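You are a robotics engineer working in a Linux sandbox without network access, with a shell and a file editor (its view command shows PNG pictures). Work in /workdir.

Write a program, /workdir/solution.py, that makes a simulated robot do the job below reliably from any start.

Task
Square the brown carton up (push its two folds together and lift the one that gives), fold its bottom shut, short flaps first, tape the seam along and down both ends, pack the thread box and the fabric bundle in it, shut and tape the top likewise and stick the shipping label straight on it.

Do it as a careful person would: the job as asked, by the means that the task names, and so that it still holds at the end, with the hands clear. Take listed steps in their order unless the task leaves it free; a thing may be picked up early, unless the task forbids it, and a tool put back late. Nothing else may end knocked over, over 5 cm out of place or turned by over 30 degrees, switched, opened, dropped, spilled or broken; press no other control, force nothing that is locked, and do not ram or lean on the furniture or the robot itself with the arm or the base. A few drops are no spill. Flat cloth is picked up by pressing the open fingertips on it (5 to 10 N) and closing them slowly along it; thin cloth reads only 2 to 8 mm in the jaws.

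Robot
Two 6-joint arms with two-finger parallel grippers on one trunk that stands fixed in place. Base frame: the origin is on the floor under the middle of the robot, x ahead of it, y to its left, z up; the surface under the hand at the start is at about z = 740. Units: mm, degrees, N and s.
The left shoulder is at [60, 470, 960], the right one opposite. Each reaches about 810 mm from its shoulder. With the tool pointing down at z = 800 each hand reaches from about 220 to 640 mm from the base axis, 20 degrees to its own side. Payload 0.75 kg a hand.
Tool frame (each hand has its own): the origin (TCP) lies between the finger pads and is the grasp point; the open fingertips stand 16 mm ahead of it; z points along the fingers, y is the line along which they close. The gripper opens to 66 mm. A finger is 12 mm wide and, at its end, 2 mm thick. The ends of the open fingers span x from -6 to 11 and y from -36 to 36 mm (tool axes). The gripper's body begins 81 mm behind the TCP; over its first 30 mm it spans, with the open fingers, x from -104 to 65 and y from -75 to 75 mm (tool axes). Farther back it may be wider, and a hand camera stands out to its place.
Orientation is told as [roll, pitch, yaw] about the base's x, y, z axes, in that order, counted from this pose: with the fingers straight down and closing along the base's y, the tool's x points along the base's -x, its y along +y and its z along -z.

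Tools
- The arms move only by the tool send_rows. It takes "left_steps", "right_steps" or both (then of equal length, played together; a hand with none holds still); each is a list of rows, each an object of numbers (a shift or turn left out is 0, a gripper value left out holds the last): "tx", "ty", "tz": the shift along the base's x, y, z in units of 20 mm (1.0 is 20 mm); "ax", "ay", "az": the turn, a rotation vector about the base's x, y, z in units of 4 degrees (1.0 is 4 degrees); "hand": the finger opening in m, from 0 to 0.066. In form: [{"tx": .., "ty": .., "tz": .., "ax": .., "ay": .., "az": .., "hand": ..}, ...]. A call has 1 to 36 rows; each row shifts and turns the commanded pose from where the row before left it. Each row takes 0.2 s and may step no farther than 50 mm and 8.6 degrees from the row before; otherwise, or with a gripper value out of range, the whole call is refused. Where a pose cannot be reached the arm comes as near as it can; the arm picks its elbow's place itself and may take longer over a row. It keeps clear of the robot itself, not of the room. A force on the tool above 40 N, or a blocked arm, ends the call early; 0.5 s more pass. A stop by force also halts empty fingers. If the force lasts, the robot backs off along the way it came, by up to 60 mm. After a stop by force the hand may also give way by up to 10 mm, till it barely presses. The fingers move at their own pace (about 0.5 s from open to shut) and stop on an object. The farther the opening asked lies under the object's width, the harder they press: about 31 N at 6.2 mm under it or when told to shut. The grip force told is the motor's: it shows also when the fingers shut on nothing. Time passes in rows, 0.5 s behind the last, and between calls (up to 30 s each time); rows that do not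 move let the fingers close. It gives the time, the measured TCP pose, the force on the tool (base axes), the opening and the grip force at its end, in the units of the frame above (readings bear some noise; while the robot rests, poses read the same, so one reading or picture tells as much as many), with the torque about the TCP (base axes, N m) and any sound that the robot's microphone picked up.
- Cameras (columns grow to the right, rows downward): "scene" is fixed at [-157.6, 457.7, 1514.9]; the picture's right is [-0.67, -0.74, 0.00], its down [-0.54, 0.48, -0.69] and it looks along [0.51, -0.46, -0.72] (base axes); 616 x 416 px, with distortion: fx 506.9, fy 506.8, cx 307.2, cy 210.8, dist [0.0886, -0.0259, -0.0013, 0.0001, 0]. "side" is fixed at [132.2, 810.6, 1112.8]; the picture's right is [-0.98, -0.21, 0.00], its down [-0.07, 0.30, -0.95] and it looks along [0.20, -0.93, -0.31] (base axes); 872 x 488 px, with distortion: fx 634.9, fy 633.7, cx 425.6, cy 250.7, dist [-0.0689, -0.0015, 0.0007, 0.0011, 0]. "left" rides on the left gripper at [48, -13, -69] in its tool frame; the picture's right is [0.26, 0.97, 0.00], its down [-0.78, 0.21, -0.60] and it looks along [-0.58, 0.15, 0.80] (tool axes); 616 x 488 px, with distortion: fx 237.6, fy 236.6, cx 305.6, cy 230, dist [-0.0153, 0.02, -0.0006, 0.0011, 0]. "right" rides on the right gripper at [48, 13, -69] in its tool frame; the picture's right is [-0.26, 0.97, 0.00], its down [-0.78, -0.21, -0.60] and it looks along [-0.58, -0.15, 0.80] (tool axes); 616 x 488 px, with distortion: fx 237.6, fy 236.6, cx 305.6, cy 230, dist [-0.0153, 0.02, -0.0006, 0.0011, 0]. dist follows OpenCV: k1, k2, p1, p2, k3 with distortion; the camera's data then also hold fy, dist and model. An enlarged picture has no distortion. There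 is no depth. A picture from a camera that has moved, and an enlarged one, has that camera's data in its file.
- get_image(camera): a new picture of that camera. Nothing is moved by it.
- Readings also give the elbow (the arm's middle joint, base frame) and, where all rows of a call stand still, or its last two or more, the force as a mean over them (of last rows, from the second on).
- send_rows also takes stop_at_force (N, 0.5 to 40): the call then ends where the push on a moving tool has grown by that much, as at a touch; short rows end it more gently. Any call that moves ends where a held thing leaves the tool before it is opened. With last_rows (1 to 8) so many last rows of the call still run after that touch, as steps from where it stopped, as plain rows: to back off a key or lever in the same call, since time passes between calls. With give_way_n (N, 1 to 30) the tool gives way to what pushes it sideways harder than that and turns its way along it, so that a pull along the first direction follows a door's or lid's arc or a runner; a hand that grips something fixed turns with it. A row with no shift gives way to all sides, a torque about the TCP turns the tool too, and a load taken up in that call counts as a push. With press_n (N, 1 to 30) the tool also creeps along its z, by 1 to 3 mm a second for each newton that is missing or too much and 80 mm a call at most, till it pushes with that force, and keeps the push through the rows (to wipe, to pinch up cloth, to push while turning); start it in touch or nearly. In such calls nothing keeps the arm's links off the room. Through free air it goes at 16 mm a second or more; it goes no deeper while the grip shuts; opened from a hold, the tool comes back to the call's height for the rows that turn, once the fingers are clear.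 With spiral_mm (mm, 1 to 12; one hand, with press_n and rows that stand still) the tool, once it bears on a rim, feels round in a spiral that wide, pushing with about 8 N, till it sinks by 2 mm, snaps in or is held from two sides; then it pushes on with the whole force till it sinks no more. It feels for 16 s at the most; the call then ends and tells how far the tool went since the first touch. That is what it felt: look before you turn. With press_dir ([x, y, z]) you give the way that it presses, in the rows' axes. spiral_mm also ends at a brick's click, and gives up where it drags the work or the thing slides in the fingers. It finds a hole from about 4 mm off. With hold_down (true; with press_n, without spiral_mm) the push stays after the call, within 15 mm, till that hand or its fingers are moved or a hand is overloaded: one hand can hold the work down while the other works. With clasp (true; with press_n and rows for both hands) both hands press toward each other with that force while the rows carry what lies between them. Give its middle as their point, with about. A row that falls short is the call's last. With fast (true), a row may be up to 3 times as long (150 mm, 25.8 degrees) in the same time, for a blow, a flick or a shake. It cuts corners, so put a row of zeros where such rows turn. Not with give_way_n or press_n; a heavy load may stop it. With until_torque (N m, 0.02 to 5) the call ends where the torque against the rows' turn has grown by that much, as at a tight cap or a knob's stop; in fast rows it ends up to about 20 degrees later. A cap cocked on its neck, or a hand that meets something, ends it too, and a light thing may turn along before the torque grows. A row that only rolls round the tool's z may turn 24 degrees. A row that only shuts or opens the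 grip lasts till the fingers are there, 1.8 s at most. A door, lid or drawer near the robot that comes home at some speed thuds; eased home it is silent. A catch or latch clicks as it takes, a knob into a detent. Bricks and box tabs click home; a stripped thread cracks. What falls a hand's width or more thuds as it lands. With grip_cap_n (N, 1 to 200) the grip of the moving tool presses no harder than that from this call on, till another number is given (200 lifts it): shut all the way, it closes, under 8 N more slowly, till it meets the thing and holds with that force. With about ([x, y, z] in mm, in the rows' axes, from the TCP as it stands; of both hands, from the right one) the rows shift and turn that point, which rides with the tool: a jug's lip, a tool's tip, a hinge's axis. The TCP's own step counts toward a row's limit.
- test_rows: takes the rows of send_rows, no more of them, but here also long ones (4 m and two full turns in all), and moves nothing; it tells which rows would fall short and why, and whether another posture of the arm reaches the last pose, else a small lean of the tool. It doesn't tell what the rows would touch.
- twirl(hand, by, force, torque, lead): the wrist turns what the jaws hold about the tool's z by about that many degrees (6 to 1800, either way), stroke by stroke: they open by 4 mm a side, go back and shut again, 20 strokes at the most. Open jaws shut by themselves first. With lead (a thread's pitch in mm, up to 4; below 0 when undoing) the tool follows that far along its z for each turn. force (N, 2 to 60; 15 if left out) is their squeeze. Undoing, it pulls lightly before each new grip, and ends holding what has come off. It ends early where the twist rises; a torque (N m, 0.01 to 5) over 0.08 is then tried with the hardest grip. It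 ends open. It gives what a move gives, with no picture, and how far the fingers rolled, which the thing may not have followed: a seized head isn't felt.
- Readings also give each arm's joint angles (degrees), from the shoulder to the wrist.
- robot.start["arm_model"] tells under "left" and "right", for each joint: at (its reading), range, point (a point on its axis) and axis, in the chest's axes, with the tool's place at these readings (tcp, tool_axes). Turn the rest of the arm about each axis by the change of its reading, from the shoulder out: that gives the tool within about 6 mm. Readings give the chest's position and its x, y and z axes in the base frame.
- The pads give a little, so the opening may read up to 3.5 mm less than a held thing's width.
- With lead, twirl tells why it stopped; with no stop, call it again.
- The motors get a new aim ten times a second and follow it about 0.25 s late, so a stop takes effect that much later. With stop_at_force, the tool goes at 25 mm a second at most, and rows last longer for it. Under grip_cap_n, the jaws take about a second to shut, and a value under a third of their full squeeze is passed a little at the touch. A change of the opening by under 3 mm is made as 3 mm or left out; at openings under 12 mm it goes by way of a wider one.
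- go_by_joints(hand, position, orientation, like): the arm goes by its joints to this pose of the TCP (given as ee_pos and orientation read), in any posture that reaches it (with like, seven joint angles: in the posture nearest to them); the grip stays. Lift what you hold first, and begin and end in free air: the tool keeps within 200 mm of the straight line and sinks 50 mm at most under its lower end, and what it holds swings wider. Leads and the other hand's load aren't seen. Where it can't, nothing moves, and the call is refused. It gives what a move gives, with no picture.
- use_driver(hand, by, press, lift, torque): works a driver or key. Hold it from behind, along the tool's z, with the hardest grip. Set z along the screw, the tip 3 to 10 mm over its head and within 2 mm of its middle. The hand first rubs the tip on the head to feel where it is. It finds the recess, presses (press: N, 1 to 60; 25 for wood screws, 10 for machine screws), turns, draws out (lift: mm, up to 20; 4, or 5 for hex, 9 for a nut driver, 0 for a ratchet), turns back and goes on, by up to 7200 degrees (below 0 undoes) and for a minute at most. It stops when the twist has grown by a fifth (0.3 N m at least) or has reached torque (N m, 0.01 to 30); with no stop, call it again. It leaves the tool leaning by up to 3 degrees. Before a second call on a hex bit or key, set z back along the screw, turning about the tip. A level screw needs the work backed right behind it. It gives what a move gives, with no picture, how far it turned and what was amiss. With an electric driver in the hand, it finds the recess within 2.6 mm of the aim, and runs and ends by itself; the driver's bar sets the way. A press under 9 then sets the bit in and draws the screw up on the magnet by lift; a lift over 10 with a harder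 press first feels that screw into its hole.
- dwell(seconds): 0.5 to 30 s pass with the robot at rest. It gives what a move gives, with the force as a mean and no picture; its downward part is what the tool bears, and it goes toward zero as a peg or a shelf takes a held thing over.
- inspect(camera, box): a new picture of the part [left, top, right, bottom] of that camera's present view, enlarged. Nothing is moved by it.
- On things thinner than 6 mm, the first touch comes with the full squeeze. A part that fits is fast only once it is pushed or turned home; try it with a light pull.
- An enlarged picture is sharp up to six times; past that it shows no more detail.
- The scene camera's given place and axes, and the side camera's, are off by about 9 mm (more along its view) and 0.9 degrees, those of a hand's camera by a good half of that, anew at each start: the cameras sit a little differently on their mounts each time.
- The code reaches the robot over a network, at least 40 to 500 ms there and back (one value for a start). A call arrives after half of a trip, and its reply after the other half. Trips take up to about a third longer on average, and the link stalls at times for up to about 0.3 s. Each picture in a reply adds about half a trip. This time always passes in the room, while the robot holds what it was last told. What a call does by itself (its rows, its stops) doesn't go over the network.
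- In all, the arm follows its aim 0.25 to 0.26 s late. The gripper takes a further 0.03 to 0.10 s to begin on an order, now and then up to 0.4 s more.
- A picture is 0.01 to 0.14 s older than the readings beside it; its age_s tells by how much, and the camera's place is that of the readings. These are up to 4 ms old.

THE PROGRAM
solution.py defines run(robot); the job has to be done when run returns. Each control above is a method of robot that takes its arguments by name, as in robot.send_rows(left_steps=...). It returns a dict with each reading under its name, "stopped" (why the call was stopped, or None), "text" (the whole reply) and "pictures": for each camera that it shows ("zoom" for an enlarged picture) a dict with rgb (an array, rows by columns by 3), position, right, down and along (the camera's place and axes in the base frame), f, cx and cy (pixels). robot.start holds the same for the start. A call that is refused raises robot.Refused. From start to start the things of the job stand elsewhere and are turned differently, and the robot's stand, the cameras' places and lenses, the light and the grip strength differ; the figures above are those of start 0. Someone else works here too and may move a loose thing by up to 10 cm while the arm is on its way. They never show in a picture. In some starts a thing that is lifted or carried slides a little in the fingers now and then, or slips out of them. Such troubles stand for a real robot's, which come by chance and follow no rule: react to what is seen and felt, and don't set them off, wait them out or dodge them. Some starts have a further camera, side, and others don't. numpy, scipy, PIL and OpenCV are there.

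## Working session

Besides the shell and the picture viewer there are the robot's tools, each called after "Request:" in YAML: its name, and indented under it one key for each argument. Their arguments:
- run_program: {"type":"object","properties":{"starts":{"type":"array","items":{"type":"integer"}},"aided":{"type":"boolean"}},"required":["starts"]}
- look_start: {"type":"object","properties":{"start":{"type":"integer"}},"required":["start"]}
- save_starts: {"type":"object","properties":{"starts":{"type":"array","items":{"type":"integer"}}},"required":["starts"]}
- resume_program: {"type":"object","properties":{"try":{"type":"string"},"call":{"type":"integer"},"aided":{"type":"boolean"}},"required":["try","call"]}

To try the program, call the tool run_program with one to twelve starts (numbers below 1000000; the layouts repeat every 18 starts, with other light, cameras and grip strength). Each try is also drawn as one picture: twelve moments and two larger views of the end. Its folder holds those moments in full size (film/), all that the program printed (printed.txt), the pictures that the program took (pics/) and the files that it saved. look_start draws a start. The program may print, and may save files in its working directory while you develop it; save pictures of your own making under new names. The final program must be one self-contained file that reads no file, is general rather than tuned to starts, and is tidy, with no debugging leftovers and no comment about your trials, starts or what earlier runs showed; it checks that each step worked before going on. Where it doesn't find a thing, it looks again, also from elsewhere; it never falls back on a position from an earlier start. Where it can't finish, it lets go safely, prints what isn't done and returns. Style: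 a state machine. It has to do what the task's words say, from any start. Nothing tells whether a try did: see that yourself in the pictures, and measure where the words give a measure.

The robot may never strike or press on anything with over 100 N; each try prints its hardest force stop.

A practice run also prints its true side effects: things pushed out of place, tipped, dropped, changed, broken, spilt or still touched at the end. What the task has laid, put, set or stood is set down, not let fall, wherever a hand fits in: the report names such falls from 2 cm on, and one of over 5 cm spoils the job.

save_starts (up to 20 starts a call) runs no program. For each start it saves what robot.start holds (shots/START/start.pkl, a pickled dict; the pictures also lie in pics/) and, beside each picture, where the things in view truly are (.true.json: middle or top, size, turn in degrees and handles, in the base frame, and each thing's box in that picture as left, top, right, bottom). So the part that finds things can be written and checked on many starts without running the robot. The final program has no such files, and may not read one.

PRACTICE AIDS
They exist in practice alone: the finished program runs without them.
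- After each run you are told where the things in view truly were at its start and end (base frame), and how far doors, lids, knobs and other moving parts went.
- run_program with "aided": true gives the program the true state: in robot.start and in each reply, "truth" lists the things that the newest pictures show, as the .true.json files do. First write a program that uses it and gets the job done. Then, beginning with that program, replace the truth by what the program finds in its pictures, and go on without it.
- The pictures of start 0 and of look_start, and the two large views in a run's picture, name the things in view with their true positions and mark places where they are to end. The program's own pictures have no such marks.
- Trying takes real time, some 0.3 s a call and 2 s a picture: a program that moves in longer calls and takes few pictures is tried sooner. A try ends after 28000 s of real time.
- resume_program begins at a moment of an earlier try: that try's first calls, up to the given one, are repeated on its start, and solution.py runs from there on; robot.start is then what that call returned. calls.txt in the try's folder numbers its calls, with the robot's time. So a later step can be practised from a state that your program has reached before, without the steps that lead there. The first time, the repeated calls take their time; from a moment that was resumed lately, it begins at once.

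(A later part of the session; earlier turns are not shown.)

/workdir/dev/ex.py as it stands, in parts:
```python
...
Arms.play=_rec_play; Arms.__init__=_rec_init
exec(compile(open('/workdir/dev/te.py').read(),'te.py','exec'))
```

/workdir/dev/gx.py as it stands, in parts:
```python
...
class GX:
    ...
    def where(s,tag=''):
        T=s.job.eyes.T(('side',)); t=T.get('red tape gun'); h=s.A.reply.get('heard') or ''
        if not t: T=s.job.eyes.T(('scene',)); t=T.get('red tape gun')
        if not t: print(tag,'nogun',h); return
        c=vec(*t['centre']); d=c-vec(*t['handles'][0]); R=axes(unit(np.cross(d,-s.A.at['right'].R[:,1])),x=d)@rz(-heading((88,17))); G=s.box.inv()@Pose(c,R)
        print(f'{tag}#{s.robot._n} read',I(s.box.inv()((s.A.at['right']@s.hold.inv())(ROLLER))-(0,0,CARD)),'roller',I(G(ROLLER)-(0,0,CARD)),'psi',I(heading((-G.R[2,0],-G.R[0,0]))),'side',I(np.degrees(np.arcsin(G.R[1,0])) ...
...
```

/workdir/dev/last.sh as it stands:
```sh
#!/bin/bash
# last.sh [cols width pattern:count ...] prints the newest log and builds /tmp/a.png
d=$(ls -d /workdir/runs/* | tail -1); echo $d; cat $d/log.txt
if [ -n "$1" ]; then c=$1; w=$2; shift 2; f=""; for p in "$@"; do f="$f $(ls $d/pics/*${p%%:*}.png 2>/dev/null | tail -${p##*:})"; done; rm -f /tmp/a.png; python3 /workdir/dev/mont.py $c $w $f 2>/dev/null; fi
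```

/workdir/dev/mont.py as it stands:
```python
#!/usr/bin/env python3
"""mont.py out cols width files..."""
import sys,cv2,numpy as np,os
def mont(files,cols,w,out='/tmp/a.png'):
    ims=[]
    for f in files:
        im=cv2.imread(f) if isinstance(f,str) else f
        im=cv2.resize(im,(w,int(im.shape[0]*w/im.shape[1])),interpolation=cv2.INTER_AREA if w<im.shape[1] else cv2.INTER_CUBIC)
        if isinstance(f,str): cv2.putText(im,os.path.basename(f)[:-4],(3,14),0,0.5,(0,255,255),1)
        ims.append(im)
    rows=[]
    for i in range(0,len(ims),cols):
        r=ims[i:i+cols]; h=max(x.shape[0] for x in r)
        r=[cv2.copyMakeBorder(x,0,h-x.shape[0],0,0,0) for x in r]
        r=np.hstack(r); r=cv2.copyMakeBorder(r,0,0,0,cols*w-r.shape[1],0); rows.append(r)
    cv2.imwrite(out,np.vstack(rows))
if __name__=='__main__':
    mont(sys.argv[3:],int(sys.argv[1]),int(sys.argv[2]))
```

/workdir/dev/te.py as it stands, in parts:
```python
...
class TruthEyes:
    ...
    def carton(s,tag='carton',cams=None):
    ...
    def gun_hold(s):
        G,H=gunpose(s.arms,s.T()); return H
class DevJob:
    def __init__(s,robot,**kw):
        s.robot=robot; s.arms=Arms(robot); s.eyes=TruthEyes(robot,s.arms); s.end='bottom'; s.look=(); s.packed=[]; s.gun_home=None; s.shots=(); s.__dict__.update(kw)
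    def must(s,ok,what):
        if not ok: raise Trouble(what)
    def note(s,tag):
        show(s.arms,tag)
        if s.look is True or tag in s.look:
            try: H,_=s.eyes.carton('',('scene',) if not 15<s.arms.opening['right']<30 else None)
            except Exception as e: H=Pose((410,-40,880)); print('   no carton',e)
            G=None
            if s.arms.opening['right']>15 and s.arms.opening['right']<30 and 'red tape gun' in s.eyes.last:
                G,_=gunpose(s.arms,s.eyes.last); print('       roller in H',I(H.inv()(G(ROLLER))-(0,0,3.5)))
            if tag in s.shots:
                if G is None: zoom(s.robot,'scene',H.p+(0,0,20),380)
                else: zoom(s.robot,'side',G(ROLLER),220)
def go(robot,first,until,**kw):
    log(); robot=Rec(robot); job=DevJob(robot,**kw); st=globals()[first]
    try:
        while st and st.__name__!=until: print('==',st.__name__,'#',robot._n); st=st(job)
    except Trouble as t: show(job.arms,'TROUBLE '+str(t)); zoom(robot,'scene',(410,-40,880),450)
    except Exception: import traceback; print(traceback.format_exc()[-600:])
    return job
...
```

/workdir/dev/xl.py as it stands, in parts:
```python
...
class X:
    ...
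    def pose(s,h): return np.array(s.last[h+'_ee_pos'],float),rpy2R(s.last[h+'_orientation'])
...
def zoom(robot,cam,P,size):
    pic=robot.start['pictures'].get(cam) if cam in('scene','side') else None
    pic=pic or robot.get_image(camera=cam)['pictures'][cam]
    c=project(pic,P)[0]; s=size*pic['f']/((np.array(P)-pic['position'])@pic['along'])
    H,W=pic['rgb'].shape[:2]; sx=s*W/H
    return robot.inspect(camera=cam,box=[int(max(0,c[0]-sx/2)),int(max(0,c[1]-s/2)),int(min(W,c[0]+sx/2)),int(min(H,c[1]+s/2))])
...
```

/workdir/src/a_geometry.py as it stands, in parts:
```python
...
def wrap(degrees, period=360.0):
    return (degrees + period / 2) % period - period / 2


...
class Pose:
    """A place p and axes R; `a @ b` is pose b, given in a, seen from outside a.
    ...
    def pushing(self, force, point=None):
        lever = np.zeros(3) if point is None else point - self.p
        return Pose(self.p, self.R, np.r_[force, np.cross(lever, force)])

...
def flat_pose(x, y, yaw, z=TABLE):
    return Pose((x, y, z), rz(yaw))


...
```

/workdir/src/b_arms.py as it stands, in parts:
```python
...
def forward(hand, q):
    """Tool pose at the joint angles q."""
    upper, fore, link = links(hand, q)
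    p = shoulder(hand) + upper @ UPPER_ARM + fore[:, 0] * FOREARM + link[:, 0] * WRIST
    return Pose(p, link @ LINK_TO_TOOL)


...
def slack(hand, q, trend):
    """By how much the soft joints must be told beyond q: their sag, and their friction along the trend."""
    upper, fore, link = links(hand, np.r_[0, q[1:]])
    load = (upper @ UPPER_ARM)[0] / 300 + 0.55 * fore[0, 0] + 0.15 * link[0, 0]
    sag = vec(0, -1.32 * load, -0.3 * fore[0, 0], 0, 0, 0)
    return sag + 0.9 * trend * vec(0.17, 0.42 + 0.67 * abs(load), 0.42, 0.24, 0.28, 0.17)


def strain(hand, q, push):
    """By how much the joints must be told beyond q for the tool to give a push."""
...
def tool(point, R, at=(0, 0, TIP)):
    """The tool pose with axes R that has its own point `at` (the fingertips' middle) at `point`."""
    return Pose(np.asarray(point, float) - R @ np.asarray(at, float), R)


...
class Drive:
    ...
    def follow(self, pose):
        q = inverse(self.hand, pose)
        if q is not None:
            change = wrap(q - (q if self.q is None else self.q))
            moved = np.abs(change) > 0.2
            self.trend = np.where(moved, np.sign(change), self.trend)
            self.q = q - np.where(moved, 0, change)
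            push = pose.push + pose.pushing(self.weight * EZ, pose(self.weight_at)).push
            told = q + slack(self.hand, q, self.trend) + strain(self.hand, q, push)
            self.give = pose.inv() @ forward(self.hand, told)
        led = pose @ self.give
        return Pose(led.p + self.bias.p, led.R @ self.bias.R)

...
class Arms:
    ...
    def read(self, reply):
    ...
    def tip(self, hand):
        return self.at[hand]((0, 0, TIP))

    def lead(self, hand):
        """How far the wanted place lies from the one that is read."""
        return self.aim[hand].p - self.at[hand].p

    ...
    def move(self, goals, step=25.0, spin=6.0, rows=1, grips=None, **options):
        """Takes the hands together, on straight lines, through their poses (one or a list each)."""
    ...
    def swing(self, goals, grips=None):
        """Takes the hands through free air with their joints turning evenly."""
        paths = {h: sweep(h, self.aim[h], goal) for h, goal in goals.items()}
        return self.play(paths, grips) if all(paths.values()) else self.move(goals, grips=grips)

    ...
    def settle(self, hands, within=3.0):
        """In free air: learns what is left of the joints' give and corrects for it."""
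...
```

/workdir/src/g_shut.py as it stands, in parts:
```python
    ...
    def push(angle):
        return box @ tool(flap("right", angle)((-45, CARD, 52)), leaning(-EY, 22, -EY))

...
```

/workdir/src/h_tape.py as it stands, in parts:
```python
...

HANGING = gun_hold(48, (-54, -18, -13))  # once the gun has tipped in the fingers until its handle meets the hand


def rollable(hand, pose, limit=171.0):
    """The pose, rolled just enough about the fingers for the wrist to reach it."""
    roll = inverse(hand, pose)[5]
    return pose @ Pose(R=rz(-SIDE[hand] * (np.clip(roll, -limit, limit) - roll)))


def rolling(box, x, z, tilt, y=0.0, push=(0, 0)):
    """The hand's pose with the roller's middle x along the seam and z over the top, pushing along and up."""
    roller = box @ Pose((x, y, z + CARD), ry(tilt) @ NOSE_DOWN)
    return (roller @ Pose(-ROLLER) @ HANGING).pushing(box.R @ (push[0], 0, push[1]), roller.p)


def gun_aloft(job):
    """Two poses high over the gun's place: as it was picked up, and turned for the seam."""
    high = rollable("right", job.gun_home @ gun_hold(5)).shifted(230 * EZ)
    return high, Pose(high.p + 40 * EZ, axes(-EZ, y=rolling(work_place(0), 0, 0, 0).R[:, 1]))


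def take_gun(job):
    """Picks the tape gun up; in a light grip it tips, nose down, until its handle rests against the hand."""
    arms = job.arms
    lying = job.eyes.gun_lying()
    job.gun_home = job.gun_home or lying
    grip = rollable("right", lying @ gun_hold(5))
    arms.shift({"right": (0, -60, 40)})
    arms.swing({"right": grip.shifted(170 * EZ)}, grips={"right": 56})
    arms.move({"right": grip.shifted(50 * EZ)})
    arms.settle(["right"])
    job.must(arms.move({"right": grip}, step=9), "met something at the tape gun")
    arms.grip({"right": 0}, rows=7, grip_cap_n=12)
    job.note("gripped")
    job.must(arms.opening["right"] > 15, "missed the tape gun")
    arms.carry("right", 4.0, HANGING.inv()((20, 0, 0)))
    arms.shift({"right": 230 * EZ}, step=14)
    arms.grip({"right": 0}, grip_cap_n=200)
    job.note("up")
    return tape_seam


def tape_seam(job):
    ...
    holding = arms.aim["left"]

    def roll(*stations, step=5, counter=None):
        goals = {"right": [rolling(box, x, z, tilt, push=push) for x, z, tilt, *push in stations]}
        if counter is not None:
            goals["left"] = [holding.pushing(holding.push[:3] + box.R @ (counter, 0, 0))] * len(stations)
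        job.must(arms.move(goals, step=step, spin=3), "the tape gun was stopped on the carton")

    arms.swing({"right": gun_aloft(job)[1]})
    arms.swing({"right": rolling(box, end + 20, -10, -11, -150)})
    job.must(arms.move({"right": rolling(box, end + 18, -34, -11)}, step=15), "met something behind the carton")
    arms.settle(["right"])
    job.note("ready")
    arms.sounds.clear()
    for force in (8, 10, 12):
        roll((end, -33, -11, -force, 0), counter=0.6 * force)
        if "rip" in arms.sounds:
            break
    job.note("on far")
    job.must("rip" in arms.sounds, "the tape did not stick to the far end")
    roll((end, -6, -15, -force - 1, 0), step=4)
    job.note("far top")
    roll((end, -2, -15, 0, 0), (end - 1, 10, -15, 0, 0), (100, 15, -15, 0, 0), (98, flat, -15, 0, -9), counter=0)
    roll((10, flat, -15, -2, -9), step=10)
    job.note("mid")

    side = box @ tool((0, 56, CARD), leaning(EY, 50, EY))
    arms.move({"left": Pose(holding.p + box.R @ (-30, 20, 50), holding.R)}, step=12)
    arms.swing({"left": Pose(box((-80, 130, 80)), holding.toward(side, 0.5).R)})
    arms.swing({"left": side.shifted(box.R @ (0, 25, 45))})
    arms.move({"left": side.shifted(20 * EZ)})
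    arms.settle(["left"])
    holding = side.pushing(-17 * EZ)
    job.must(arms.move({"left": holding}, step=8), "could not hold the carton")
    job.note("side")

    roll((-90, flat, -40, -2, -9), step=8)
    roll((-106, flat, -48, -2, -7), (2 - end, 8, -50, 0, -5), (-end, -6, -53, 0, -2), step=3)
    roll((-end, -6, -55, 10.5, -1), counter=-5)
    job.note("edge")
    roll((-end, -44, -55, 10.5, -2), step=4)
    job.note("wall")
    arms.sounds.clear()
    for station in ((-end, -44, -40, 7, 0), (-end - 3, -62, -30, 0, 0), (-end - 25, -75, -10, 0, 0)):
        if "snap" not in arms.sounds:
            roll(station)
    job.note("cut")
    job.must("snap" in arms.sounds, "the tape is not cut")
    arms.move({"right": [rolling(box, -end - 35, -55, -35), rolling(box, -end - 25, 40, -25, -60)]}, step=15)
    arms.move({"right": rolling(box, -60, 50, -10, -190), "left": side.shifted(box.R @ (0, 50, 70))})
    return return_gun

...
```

View /workdir/runs/061_start0/film.png

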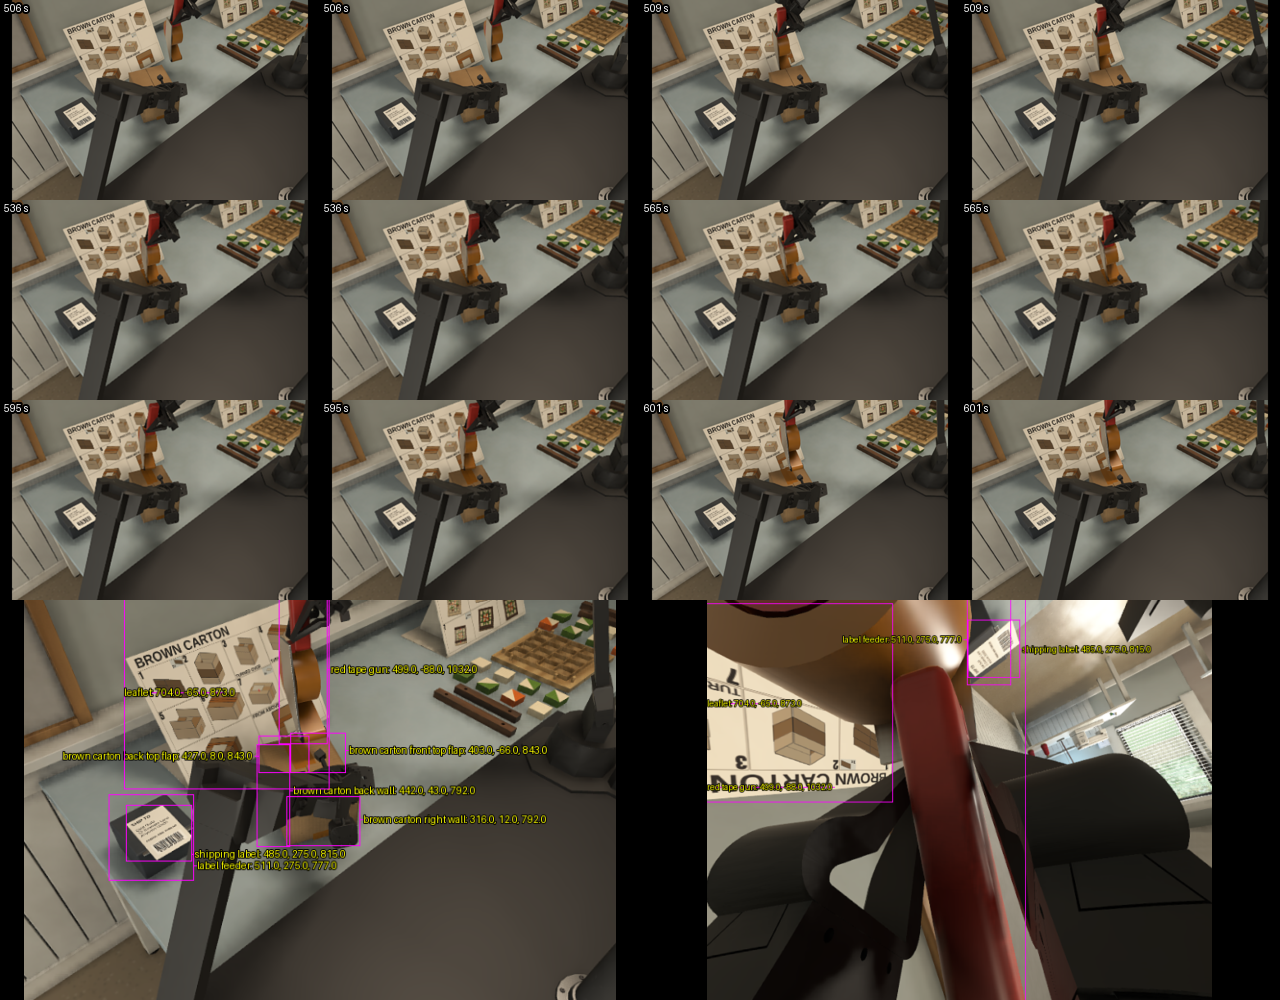

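```bash
cd /workdir; python3 - <<'EOF'
s=open('src/h_tape.py').read()
s=s.replace('HANGING = gun_hold(48, (-54, -18, -13))','HANGING = gun_hold(46.5, (-55, -18, -14))')
s=s.replace('''    """The hand's pose with the roller's middle x along the seam and z over the top, pushing along and up."""
    roller = box @ Pose((x, y, z + CARD), ry(tilt) @ NOSE_DOWN)
    return (roller @ Pose(-ROLLER) @ HANGING).pushing(box.R @ (push[0], 0, push[1]), roller.p)
''','''    """The hand's pose with the roller's middle x along the seam and z over the top, pushing along and up.

    A little push to the side keeps the gun's handle against the hand.
    """
    roller = box @ Pose((x, y, z + CARD), ry(tilt) @ NOSE_DOWN)
    force = box.R @ (push[0], -0.12 * np.hypot(*push), push[1])
    return (roller @ Pose(-ROLLER) @ HANGING).pushing(force, roller.p)
''')
s=s.replace('''    arms.swing({"right": gun_aloft(job)[1]})
    arms.swing({"right": rolling(box, end + 20, -10, -11, -150)})
''','''    if not job.skip:
      arms.swing({"right": gun_aloft(job)[1]})
      arms.swing({"right": rolling(box, end + 20, -10, -11, -150)})
''')
s=s.replace('(98, flat, -15, 0, -9), counter=0)\n    roll((10, flat, -15, -2, -9), step=10)','(98, flat, -15, 0, -12), counter=0)\n    roll((10, flat, -15, -2, -12), step=10)')
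s=s.replace('''    roll((-90, flat, -40, -2, -9), step=8)
    roll((-106, flat, -48, -2, -7), (2 - end, 8, -50, 0, -5), (-end, -6, -53, 0, -2), step=3)
    roll((-end, -6, -55, 10.5, -1), counter=-5)
    job.note("edge")
    roll((-end, -44, -55, 10.5, -2), step=4)
''','''    roll((-98, flat, -18, -2, -12), step=10)
    job.note("near top")
    roll((-104, flat, -30, -1, -5), (1 - end, 10, -50, 0, -1), (-end - 2, -4, -63, 0, 0), step=4)
    job.note("round")
    roll((-end, -4, -65, 11.5, 0), counter=-5)
    job.note("edge")
    roll((-end, -44, -65, 11.5, -2), step=4)
''')
s=s.replace('((-end, -44, -40, 7, 0), (-end - 3, -62, -30, 0, 0)','((-end, -44, -45, 7, 0), (-end - 3, -62, -30, 0, 0)')
open('src/h_tape.py','w').write(s)
s=open('dev/te.py').read()
s=s.replace("s.end='bottom';","s.end='bottom'; s.skip=False;")
open('dev/te.py','w').write(s)
EOF
cat > solution.py <<'EOF'
exec(open('/workdir/dev/ex.py').read())
def run(robot):
    job=go(robot,'tape_seam','take_label',look=('on far','mid','near top','round','edge','wall','cut'),end='top',skip=True,gun_home=flat_pose(374,-366,10,769))
    zoom(job.robot,'scene',(410,-40,830),300); zoom(job.robot,'side',(410,-40,830),250)
    job.eyes.carton(); job.robot.get_image(camera='left'); job.robot.get_image(camera='right')
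EOF
```

```text
(no output)
```

Request:
resume_program:
  try: "059_start0"
  call: 308
  aided: true

```text
start 0: the program ran to its end; ended at 560 s after 44 calls; force stops 0; side effects: mo carton back top is still touched; mo gun is still touched; picture: runs/062_start0/film.png
truly, at the start (base frame, mm): brown carton middle [345.0, 10.0, 742.0], turned -90.0 degrees; thread box middle [261.0, 295.0, 762.0], turned -78.0 degrees; brown carton inside top [300.0, 10.0, 818.0], turned -90.0 degrees; fabric bundle middle [465.0, -490.0, 759.0], turned 2.0 degrees; shipping label middle [485.0, 275.0, 815.0], turned -90.0 degrees; label feeder middle [511.0, 275.0, 777.0], turned -90.0 degrees; brown carton back wall middle [345.0, -140.0, 751.0], turned to 178.0 degrees (shut 90.0, open 0.0); brown carton back bottom flap middle [256.0, -140.0, 751.0], turned to 0.0 degrees (shut 90.0, open 0.0); brown carton back top flap middle [434.0, -140.0, 751.0], turned to 0.0 degrees (shut 90.0, open 0.0); brown carton left top flap middle [430.0, 40.0, 748.0], turned to 0.0 degrees (shut 90.0, open 0.0); brown carton front bottom flap middle [256.0, 10.0, 742.0], turned to 0.0 degrees (shut 90.0, open 0.0); brown carton left wall middle [345.0, 40.0, 748.0], turned to 2.0 degrees (shut 90.0, open 0.0); brown carton front top flap middle [434.0, 10.0, 742.0], turned to 0.0 degrees (shut 90.0, open 0.0); brown carton left bottom flap middle [260.0, 40.0, 748.0], turned to 0.0 degrees (shut 90.0, open 0.0); red tape gun middle [374.0, -366.0, 769.0], turned 10.0 degrees; leaflet middle [704.0, -65.0, 873.0], turned -90.0 degrees
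truly, at the end (base frame, mm): brown carton middle [396.0, -104.0, 792.0], turned 159.0 degrees; shipping label middle [485.0, 275.0, 815.0], turned -90.0 degrees; brown carton back top flap middle [432.0, 6.0, 843.0], turned to 90.3 degrees (shut 90.0, open 0.0); brown carton back wall middle [446.0, 41.0, 792.0], turned to 92.1 degrees (shut 90.0, open 0.0); red tape gun middle [292.0, 7.0, 936.0], turned -87.0 degrees; brown carton right top flap middle [357.0, -5.0, 839.0], turned to 90.0 degrees (shut 90.0, open 0.0); brown carton front top flap middle [409.0, -68.0, 843.0], turned to 90.2 degrees (shut 90.0, open 0.0); brown carton back bottom flap middle [432.0, 6.0, 742.0], turned to 90.1 degrees (shut 90.0, open 0.0); brown carton right wall middle [321.0, 7.0, 792.0], turned to 87.9 degrees (shut 90.0, open 0.0); brown carton right bottom flap middle [357.0, -5.0, 745.0], turned to 89.7 degrees (shut 90.0, open 0.0); brown carton left wall middle [520.0, -69.0, 792.0], turned to 87.9 degrees (shut 90.0, open 0.0); label feeder middle [511.0, 275.0, 777.0], turned -90.0 degrees; leaflet middle [704.0, -65.0, 873.0], turned -90.0 degrees
truly, parts that move: brown carton back wall turns from 90 (shut) to 0 (open) degrees: 178 at the start, 92.1 to 178 on the way, 92.1 at the end; brown carton back bottom flap turns from 90 (shut) to 0 (open) degrees: 0 at the start, 0 to 90.1 on the way, 90.1 at the end; brown carton back top flap turns from 90 (shut) to 0 (open) degrees: 0 at the start, 0 to 90.3 on the way, 90.3 at the end; brown carton left top flap turns from 90 (shut) to 0 (open) degrees: 0 at the start, 0 to 90 on the way, 90 at the end; brown carton front bottom flap turns from 90 (shut) to 0 (open) degrees: 0 at the start, 0 to 0 on the way, 0 at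 the end; brown carton left wall turns from 90 (shut) to 0 (open) degrees: 2 at the start, 2 to 87.9 on the way, 87.9 at the end; brown carton front top flap turns from 90 (shut) to 0 (open) degrees: 0 at the start, 0 to 90.3 on the way, 90.2 at the end; brown carton left bottom flap turns from 90 (shut) to 0 (open) degrees: 0 at the start, 0 to 89.7 on the way, 89.7 at the end
```

```bash
cd /workdir; dev/last.sh 2 640 zoom:2 left:1 right:1 | cut -c1-160
```

```text
/workdir/runs/062_start0
aim restored 0.3
== tape_seam # 0
   T carton 416 -29 842 yaw -22 tilt 0 far=90 left=90 near=90 right=90 wall 88
ready#3 | l tip 360 -23 845 lead 2 4 4 F 0 -1 17 g66 | r tip 552 -56 999 lead -2 0 0 F 18 12 -1 g22
  !! 4 ['heardrip']
on far#4 | l tip 364 -21 845 lead -2 2 4 F -1 2 15 g66 | r tip 524 -42 995 lead 9 -7 5 F 22 10 -3 g23
   T  416 -29 842 yaw -22 tilt 0 far=90 left=90 near=90 right=90 wall 88
     gun  roller 526 -72 808 x 22 -9 -97 z -37 -93 0 tilt 88 tcp in gun -55 -17 -15 alpha 47 twist -5
       roller in H 119 2 -38
  !! 7 ['heardrip']
far top#7 | l tip 364 -21 845 lead -2 1 4 F -1 2 16 g66 | r tip 511 -39 1018 lead 9 -6 9 F 23 11 -2 g23
  !! 8 ['heardrip']
  !! 9 ['heardrip, rip']
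mid#9 | l tip 360 -23 845 lead 2 4 4 F -2 5 16 g66 | r tip 415 -5 1043 lead 4 1 2 F 10 11 11 g22
   T  416 -29 842 yaw -22 tilt 0 far=90 left=90 near=90 right=90 wall 88
     gun  roller 420 -41 856 x 23 -12 -96 z -38 -93 3 tilt 88 tcp in gun -56 -18 -15 alpha 46 twist -1
       roller in H 9 -9 10
side#16 | l tip 437 22 850 lead -1 1 -4 F -10 6 23 g66 | r tip 414 -5 1043 lead 5 1 2 F 6 5 6 g22
  !! 17 ['heardrip, rip']
near top#17 | l tip 438 22 850 lead -1 1 -4 F -7 4 25 g66 | r tip 307 38 1042 lead 3 2 2 F 6 10 8 g22
   T  416 -29 842 yaw -22 tilt 0 far=90 left=90 near=90 right=90 wall 88
     gun  roller 321 0 857 x 28 -13 -95 z -39 -92 2 tilt 88 tcp in gun -55 -19 -15 alpha 46 twist -2
       roller in H -98 -8 11
round#21 | l tip 438 21 850 lead -1 2 -4 F -3 2 24 g66 | r tip 173 94 956 lead -1 2 -1 F 3 -16 -2 g22
   T  416 -29 842 yaw -22 tilt 0 far=90 left=90 near=90 right=90 wall 88
     gun  roller 300 11 842 x 81 -35 -47 z -40 -92 0 tilt 90 tcp in gun -55 -20 -15 alpha 45 twist 0
       roller in H -122 -7 -4
edge#24 | l tip 432 18 849 lead 5 5 -3 F 8 -5 26 g66 | r tip 179 92 962 lead -8 5 -12 F -6 -7 2 g22
   T  416 -29 842 yaw -22 tilt 0 far=90 left=90 near=90 right=90 wall 88
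     gun  roller 302 5 848 x 80 -38 -47 z -43 -90 0 tilt 92 tcp in gun -55 -21 -15 alpha 44 twist 5
       roller in H -117 -12 2
  !! 27 ['heardsnap']
wall#27 | l tip 431 18 849 lead 5 5 -3 F 7 -6 28 g66 | r tip 190 89 917 lead -19 7 -7 F 0 2 -3 g22
   T  421 -32 842 yaw -21 tilt 0 far=90 left=90 near=90 right=90 wall 88
     gun  roller 269 -65 817 x 55 -75 -38 z -75 -64 18 tilt 79 tcp in gun -60 -18 -6 alpha 19 twist 3
       roller in H -130 -86 -29
cut#32 | l tip 430 17 850 lead 7 5 -4 F 4 -2 26 g66 | r tip 284 52 968 lead 5 -3 -9 F -2 9 -1 g22
   T  421 -32 842 yaw -21 tilt 0 far=90 left=90 near=90 right=90 wall 88
     gun  roller 248 -20 795 x 2 -33 -94 z -40 -87 29 tilt 73 tcp in gun -53 -19 -12 alpha 28 twist 1
       roller in H -165 -51 -51
TROUBLE the tape is not cut#34 | l tip 430 17 850 lead 7 5 -4 F 4 -2 26 g66 | r tip 284 52 968 lead 5 -3 -9 F -2 9 -1 g22
   T carton 421 -32 842 yaw -21 tilt 0 far=90 left=90 near=90 right=90 wall 88
```

View /tmp/a.png

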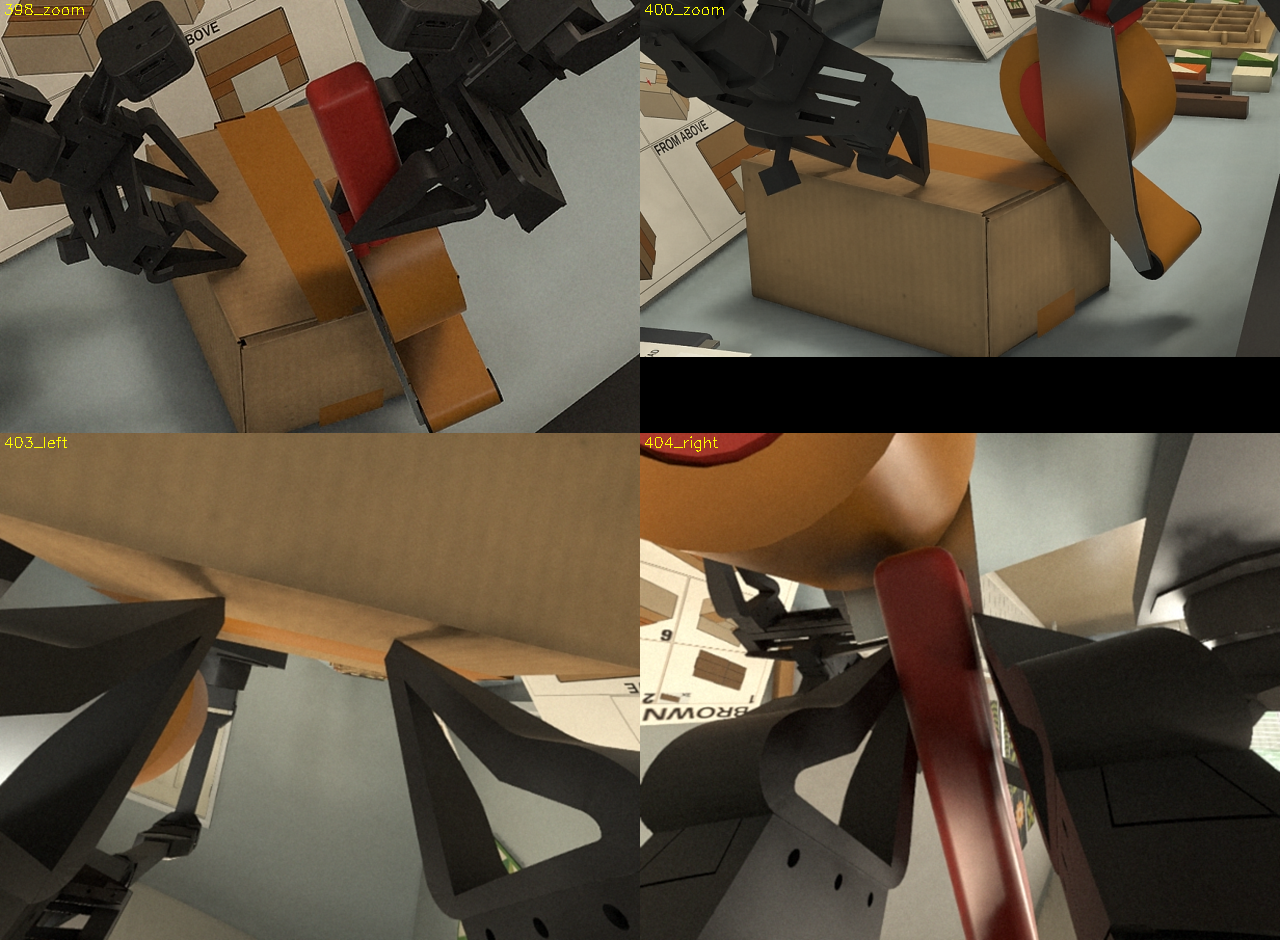

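```bash
cd /workdir
python3 - <<'EOF'
s=open('src/b_arms.py').read()
old=s[s.index("            change = wrap(q - (q if self.q is None else self.q))"):s.index("            self.give = pose.inv() @ forward(self.hand, told)")]
new='''            strained = q + strain(self.hand, q, pose.push + pose.pushing(self.weight * EZ, pose(self.weight_at)).push)
            change = wrap(strained - (strained if self.q is None else self.q))
            moved = np.abs(change) > 0.2
            self.trend = np.where(moved, np.sign(change), self.trend)
            self.q = strained - np.where(moved, 0, change)
            told = strained + slack(self.hand, q, self.trend)
'''
s=s.replace(old,new); open('src/b_arms.py','w').write(s)
s=open('src/h_tape.py').read()
old=s[s.index('HANGING = '):s.index('def rollable')]
new='''def hanging(pitch=47.0):
    """The tool in the gun's frame once the gun has tipped in the fingers; at 47 its handle meets the hand."""
    return tool((-46, -18, -21), gun_hold(pitch).R, (0, 0, 11))


'''
s=s.replace(old,new)
old=s[s.index('def rolling'):s.index('def gun_aloft')]
new='''def rolling(box, x, z, tilt, y=0.0, push=(0, 0)):
    """The hand's pose with the roller's middle x along the seam and z over the top, pushing along and up.

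    The gun can only tip back in the fingers, and does so till its roller lies flat: toward the near end
    the hand leaves it more and more to tip.
    """
    roller = box @ Pose((x, y, z + CARD), ry(tilt) @ NOSE_DOWN)
    hold = hanging(np.interp(x, (-120, -100, 100, 120), (42, 44.5, 45, 47)))
    return (roller @ Pose(-ROLLER) @ hold).pushing(box.R @ (push[0], 0, push[1]), roller.p)


'''
s=s.replace(old,new).replace('HANGING.inv()','hanging().inv()')
s=s.replace('rolling(box, end + 18, -34, -11)','rolling(box, end + 18, -46, -11)').replace('roll((end, -33, -11, -force, 0)','roll((end, -45, -11, -force, 0)')
s=s.replace('roll((end, -6, -15, -force - 1, 0), step=4)','roll((end, -7, -14, -force - 1, 0), step=5)')
s=s.replace('(100, 15, -15, 0, 0), (98, flat, -15, 0, -12), counter=0)','(99, 16, -15, 0, 0), (97, flat, -15, 0, -12), counter=0)')
old=s[s.index('    roll((-98, flat, -18'):s.index('    job.note("wall")')]
new='''    roll((-60, flat, -18, -1, -12), (-95, flat, -30, -1, -10.5), step=10)
    job.note("near top")
    roll((-114, flat, -32, 0, -10), step=4)
    job.note("off")
    roll((-end - 1, -12, -40, 0, 0), (-end - 1, -12, -63, 0, 0), step=30)
    job.note("round")
    roll((-end, -10, -65, 11.5, 0), counter=-5)
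    job.note("edge")
    roll((-end, -42, -65, 11.5, -1), step=5)
'''
s=s.replace(old,new)
open('src/h_tape.py','w').write(s)
EOF
sed -i "s/'near top','round'/'near top','off','round'/" solution.py
```

```text
(no output)
```

Request:
resume_program:
  try: "059_start0"
  call: 308
  aided: true

```text
start 0: the program ran to its end; ended at 557 s after 47 calls; force stops 0; side effects: mo carton right is still touched; mo carton back top is still touched; mo gun is still touched; mo gun does not stay where it was left; picture: runs/063_start0/film.png
truly, at the start (base frame, mm): brown carton middle [345.0, 10.0, 742.0], turned -90.0 degrees; thread box middle [261.0, 295.0, 762.0], turned -78.0 degrees; brown carton inside top [300.0, 10.0, 818.0], turned -90.0 degrees; fabric bundle middle [465.0, -490.0, 759.0], turned 2.0 degrees; shipping label middle [485.0, 275.0, 815.0], turned -90.0 degrees; label feeder middle [511.0, 275.0, 777.0], turned -90.0 degrees; brown carton back wall middle [345.0, -140.0, 751.0], turned to 178.0 degrees (shut 90.0, open 0.0); brown carton back bottom flap middle [256.0, -140.0, 751.0], turned to 0.0 degrees (shut 90.0, open 0.0); brown carton back top flap middle [434.0, -140.0, 751.0], turned to 0.0 degrees (shut 90.0, open 0.0); brown carton left top flap middle [430.0, 40.0, 748.0], turned to 0.0 degrees (shut 90.0, open 0.0); brown carton front bottom flap middle [256.0, 10.0, 742.0], turned to 0.0 degrees (shut 90.0, open 0.0); brown carton left wall middle [345.0, 40.0, 748.0], turned to 2.0 degrees (shut 90.0, open 0.0); brown carton front top flap middle [434.0, 10.0, 742.0], turned to 0.0 degrees (shut 90.0, open 0.0); brown carton left bottom flap middle [260.0, 40.0, 748.0], turned to 0.0 degrees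 (shut 90.0, open 0.0); red tape gun middle [374.0, -366.0, 769.0], turned 10.0 degrees; leaflet middle [704.0, -65.0, 873.0], turned -90.0 degrees
truly, at the end (base frame, mm): brown carton middle [268.0, -44.0, 792.0], turned 152.0 degrees; shipping label middle [485.0, 275.0, 815.0], turned -90.0 degrees; brown carton left top flap middle [362.0, -9.0, 839.0], turned to 89.8 degrees (shut 90.0, open 0.0); red tape gun middle [315.0, -11.0, 985.0], turned -61.0 degrees; brown carton left wall middle [396.0, -25.0, 792.0], turned to 87.9 degrees (shut 90.0, open 0.0); brown carton back top flap middle [318.0, 60.0, 843.0], turned to 90.1 degrees (shut 90.0, open 0.0); brown carton back wall middle [336.0, 94.0, 792.0], turned to 92.1 degrees (shut 90.0, open 0.0); brown carton front top flap middle [286.0, -10.0, 843.0], turned to 90.0 degrees (shut 90.0, open 0.0); brown carton right top flap middle [242.0, 58.0, 839.0], turned to 89.8 degrees (shut 90.0, open 0.0); brown carton right wall middle [208.0, 75.0, 792.0], turned to 87.9 degrees (shut 90.0, open 0.0); label feeder middle [511.0, 275.0, 777.0], turned -90.0 degrees; leaflet middle [704.0, -65.0, 873.0], turned -90.0 degrees
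truly, parts that move: brown carton back wall turns from 90 (shut) to 0 (open) degrees: 178 at the start, 92.1 to 178 on the way, 92.1 at the end; brown carton back bottom flap turns from 90 (shut) to 0 (open) degrees: 0 at the start, 0 to 90.1 on the way, 90.1 at the end; brown carton back top flap turns from 90 (shut) to 0 (open) degrees: 0 at the start, 0 to 90.3 on the way, 90.1 at the end; brown carton left top flap turns from 90 (shut) to 0 (open) degrees: 0 at the start, 0 to 90 on the way, 89.8 at the end; brown carton front bottom flap turns from 90 (shut) to 0 (open) degrees: 0 at the start, 0 to 0 on the way, 0 at the end; brown carton left wall turns from 90 (shut) to 0 (open) degrees: 2 at the start, 2 to 87.9 on the way, 87.9 at the end; brown carton front top flap turns from 90 (shut) to 0 (open) degrees: 0 at the start, 0 to 90.3 on the way, 90 at the end; brown carton left bottom flap turns from 90 (shut) to 0 (open) degrees: 0 at the start, 0 to 89.8 on the way, 89.8 at the end
```

```bash
cd /workdir; dev/last.sh 2 640 zoom:2 left:1 right:1 | grep -v '^   T  ' | cut -c1-160
```

```text
/workdir/runs/063_start0
aim restored 0.3
== tape_seam # 0
   T carton 416 -29 842 yaw -22 tilt 0 far=90 left=90 near=90 right=90 wall 88
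ready#4 | l tip 360 -23 845 lead 2 4 4 F 1 1 18 g66 | r tip 549 -57 984 lead 1 0 2 F 0 0 0 g22
  !! 5 ['heardrip']
on far#5 | l tip 366 -19 845 lead -4 -1 4 F 2 -4 16 g66 | r tip 524 -45 979 lead 9 -5 8 F 23 11 -3 g23
     gun  roller 524 -79 793 x 21 -11 -97 z -37 -93 3 tilt 87 tcp in gun -55 -17 -15 alpha 46 twist -5
       roller in H 119 -6 -53
  !! 8 ['heardrip']
far top#8 | l tip 367 -18 845 lead -4 -1 4 F 2 -4 18 g66 | r tip 514 -42 1014 lead 9 -4 11 F 9 0 -12 g23
  !! 9 ['heardrip']
mid#10 | l tip 360 -22 845 lead 2 2 5 F 2 -3 20 g66 | r tip 429 -16 1011 lead -10 12 32 F 21 11 -2 g25
     gun  roller 464 -78 833 x 37 -24 -90 z -36 -93 10 tilt 78 tcp in gun -57 -20 -15 alpha 43 twist -9
       roller in H 120 -23 -13
side#17 | l tip 437 23 850 lead -1 0 -5 F 1 1 26 g66 | r tip 415 -8 1012 lead 4 4 31 F 6 6 -6 g22
near top#18 | l tip 437 23 850 lead -1 0 -4 F -6 5 26 g66 | r tip 276 50 1020 lead 1 3 13 F 1 0 7 g23
     gun  roller 337 -39 856 x 49 -38 -79 z -44 -89 15 tilt 74 tcp in gun -60 -22 -15 alpha 36 twist -7
       roller in H 61 -41 10
off#21 | l tip 437 23 850 lead -1 0 -4 F -5 4 26 g66 | r tip 257 58 1019 lead -3 4 12 F 2 4 8 g22
     gun  roller 322 -32 857 x 51 -38 -77 z -44 -89 14 tilt 74 tcp in gun -59 -22 -16 alpha 35 twist -6
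       roller in H 44 -41 11
  !! 24 ['heardsnap']
round#24 | l tip 438 22 850 lead -1 0 -4 F -3 4 27 g66 | r tip 177 93 950 lead -3 3 -3 F 3 -15 2 g21
     gun  roller 304 -24 856 x 79 -49 -36 z -50 -86 8 tilt 77 tcp in gun -59 -21 -16 alpha 33 twist -4
       roller in H 25 -42 10
edge#27 | l tip 431 20 850 lead 6 3 -4 F 5 -3 27 g66 | r tip 202 82 945 lead -30 13 -2 F 2 -15 0 g20
     gun  roller 323 -46 856 x 76 -56 -33 z -57 -82 8 tilt 78 tcp in gun -60 -21 -16 alpha 33 twist -2
       roller in H 51 -53 10
wall#30 | l tip 430 20 849 lead 7 3 -3 F 0 0 27 g66 | r tip 202 86 922 lead -30 10 -10 F -2 3 8 g21
     gun  roller 331 -49 857 x 79 -58 -21 z -57 -81 10 tilt 76 tcp in gun -60 -22 -16 alpha 31 twist -5
       roller in H 60 -52 11
cut#35 | l tip 428 20 849 lead 8 3 -3 F -1 0 27 g66 | r tip 291 54 1000 lead -1 -5 -41 F 0 9 14 g26
     gun  roller 321 -90 858 x 35 -60 -72 z -40 -79 47 tilt 58 tcp in gun -60 -20 -19 alpha 8 twist -19
       roller in H 71 -93 12
TROUBLE the tape is not cut#37 | l tip 428 20 849 lead 8 3 -3 F -1 0 27 g66 | r tip 291 54 1000 lead -1 -5 -41 F 0 9 14 g26
   T carton 302 25 842 yaw -28 tilt 0 far=90 left=90 near=90 right=90 wall 88
```

View /tmp/a.png

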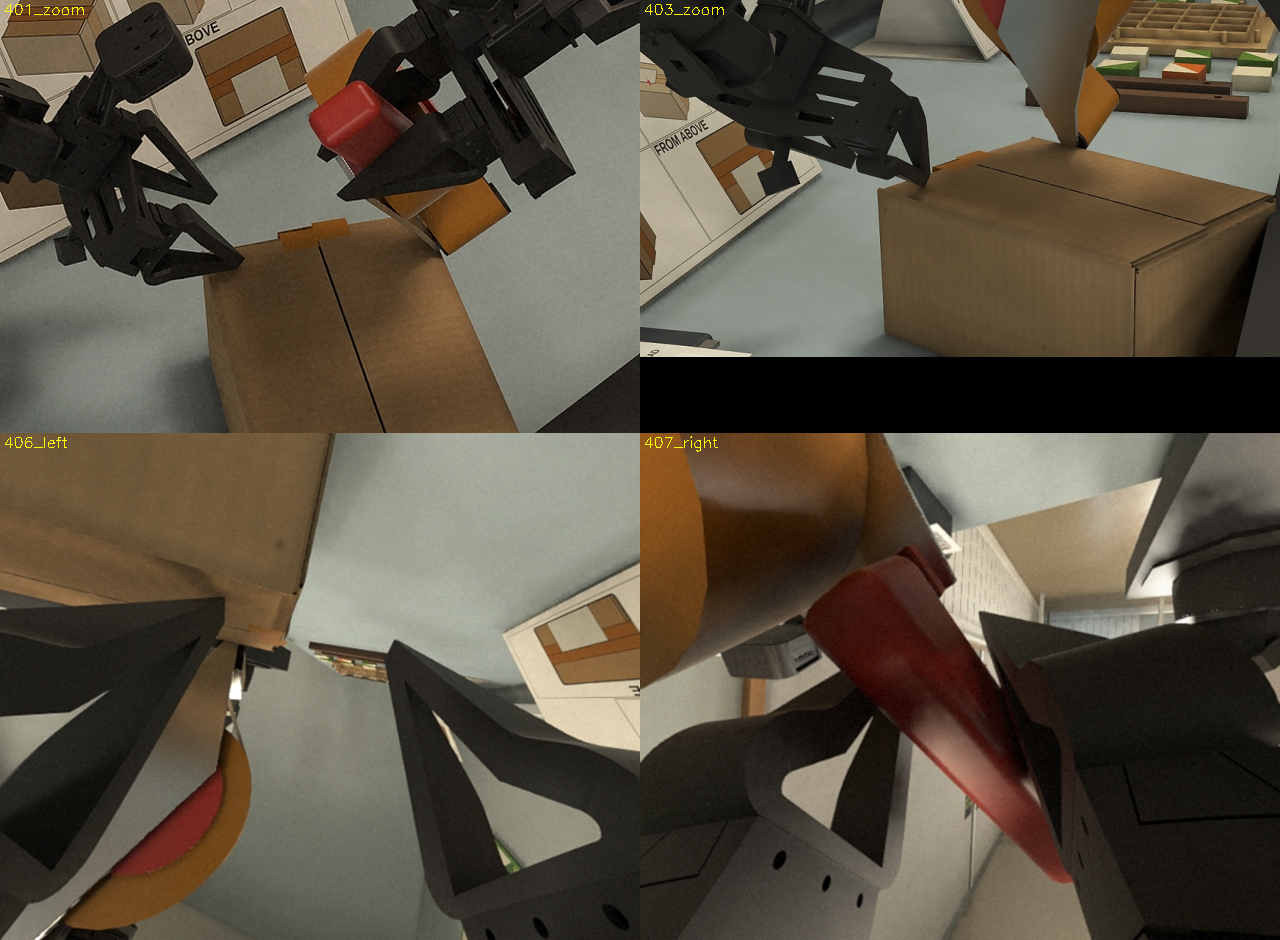

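```bash
cd /workdir; ls -l --time-style=full-iso runs/063_start0/ | cut -c24-; ls -l --time-style=full-iso runs/063_start0/pics | tail -40 | cut -c24- | grep png | head -24; tail -50 runs/063_start0/calls.txt | cut -c1-110 | head -30
```

```text
t  189846 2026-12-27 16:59:48.160694441 +0000 calls.pkl
t    7572 1970-01-01 00:00:00.000000000 +0000 calls.txt
t    4096 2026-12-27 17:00:55.788691404 +0000 film
t 1204297 1970-01-01 00:00:00.000000000 +0000 film.png
t    3145 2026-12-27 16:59:45.012694583 +0000 log.txt
t    4096 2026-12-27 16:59:48.150333152 +0000 pics
t       0 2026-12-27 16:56:25.736488325 +0000 printed.txt
t     405 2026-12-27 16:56:25.221918582 +0000 solution.py
t 419344 1970-01-01 00:00:00.000000000 +0000 382_scene.png
t 567791 1970-01-01 00:00:00.000000000 +0000 383_side.png
t 420898 1970-01-01 00:00:00.000000000 +0000 385_scene.png
t 569880 1970-01-01 00:00:00.000000000 +0000 386_side.png
t 419795 1970-01-01 00:00:00.000000000 +0000 388_scene.png
t 568620 1970-01-01 00:00:00.000000000 +0000 389_side.png
t 420173 1970-01-01 00:00:00.000000000 +0000 391_scene.png
t 567632 1970-01-01 00:00:00.000000000 +0000 392_side.png
t 422579 1970-01-01 00:00:00.000000000 +0000 396_scene.png
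t 567264 1970-01-01 00:00:00.000000000 +0000 397_side.png
t 422119 1970-01-01 00:00:00.000000000 +0000 398_scene.png
t 441697 1970-01-01 00:00:00.000000000 +0000 399_zoom.png
t 422167 1970-01-01 00:00:00.000000000 +0000 400_scene.png
t 424369 1970-01-01 00:00:00.000000000 +0000 401_zoom.png
t 567055 1970-01-01 00:00:00.000000000 +0000 402_side.png
t 578225 1970-01-01 00:00:00.000000000 +0000 403_zoom.png
t 421931 1970-01-01 00:00:00.000000000 +0000 404_scene.png
t 567363 1970-01-01 00:00:00.000000000 +0000 405_side.png
t 426130 1970-01-01 00:00:00.000000000 +0000 406_left.png
t 442039 1970-01-01 00:00:00.000000000 +0000 407_right.png
306 503.4 s send_rows
307 505.6 s send_rows
308 508.5 s send_rows
309 508.6 s get_image
310 508.7 s get_image
311 509.6 s send_rows
312 510.7 s send_rows
313 512.1 s send_rows
314 512.1 s get_image
315 512.3 s get_image
316 514.5 s send_rows
317 518.6 s send_rows
318 521.0 s send_rows
319 521.1 s get_image
320 521.2 s get_image
321 523.2 s send_rows
322 525.8 s send_rows
323 528.5 s send_rows
324 529.5 s send_rows
325 531.5 s send_rows
326 536.0 s send_rows
327 536.1 s get_image
328 536.2 s get_image
329 538.3 s send_rows
330 538.4 s get_image
331 538.5 s get_image
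332 541.6 s send_rows
333 541.7 s get_image
334 541.8 s get_image
335 543.5 s send_rows
```

```bash
cd /workdir
python3 - <<'EOF'
s=open('src/b_arms.py').read()
s+='''
    def trim(self, hand, direction, within=3.0):
        """In touch with something: corrects what the hand lacks along a direction in which it is free."""
        for _ in range(2):
            lack = self.lead(hand) @ direction
            if abs(lack) < within:
                return
            self.drives[hand].bias.p += np.clip(lack, -15, 15) * direction
            self.move({hand: self.aim[hand]}, rows=2)
'''
open('src/b_arms.py','w').write(s)
s=open('src/h_tape.py').read()
old=s[s.index('    roll((end, -7, -14'):s.index('    job.note("mid")')]
new='''    roll((end, -12, -14, -force - 1, 0), step=5)
    arms.trim("right", EZ)
    job.note("far top")
    roll((end + 4, -6, -15, 0, 0), (end + 4, 24, -15, 0, 0), step=10, counter=0)
    arms.settle(["right"])
    job.must(arms.lead("right")[2] < 8, "the tape gun hangs on the far edge")
    roll((98, 22, -15, 0, 0), step=10)
    arms.settle(["right"])
    job.note("over")
    roll((98, flat, -15, 0, -12))
    roll((10, flat, -15, -1, -12), step=10)
'''
s=s.replace(old,new)
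old=s[s.index('    roll((-end - 1, -12, -40'):s.index('    job.note("wall")')]
new='''    roll((-end - 10, -6, -40, 0, 0), (-end - 10, -11, -63, 0, 0), step=30)
    arms.settle(["right"])
    job.note("round")
    roll((-end, -11, -65, 11.5, -1), counter=-5)
    job.note("edge")
    roll((-end, -42, -65, 11.5, -1), step=5)
    arms.trim("right", EZ, 6)
'''
s=s.replace(old,new)
open('src/h_tape.py','w').write(s)
EOF
cat > solution.py <<'EOF'
exec(open('/workdir/dev/ex.py').read())
def run(robot):
    job=go(robot,'tape_seam','take_label',look=('far top','mid','off','round','edge','wall'),end='top',skip=True,gun_home=flat_pose(374,-366,10,769))
    zoom(job.robot,'scene',(410,-40,830),300); zoom(job.robot,'side',(410,-40,830),250)
EOF
sed -i "s/H,_=s.eyes.carton('',('scene',) if not 15<s.arms.opening\['right'\]<30 else None)/H,_=s.eyes.carton('',('scene',))/" dev/te.py
```

```text
(no output)
```

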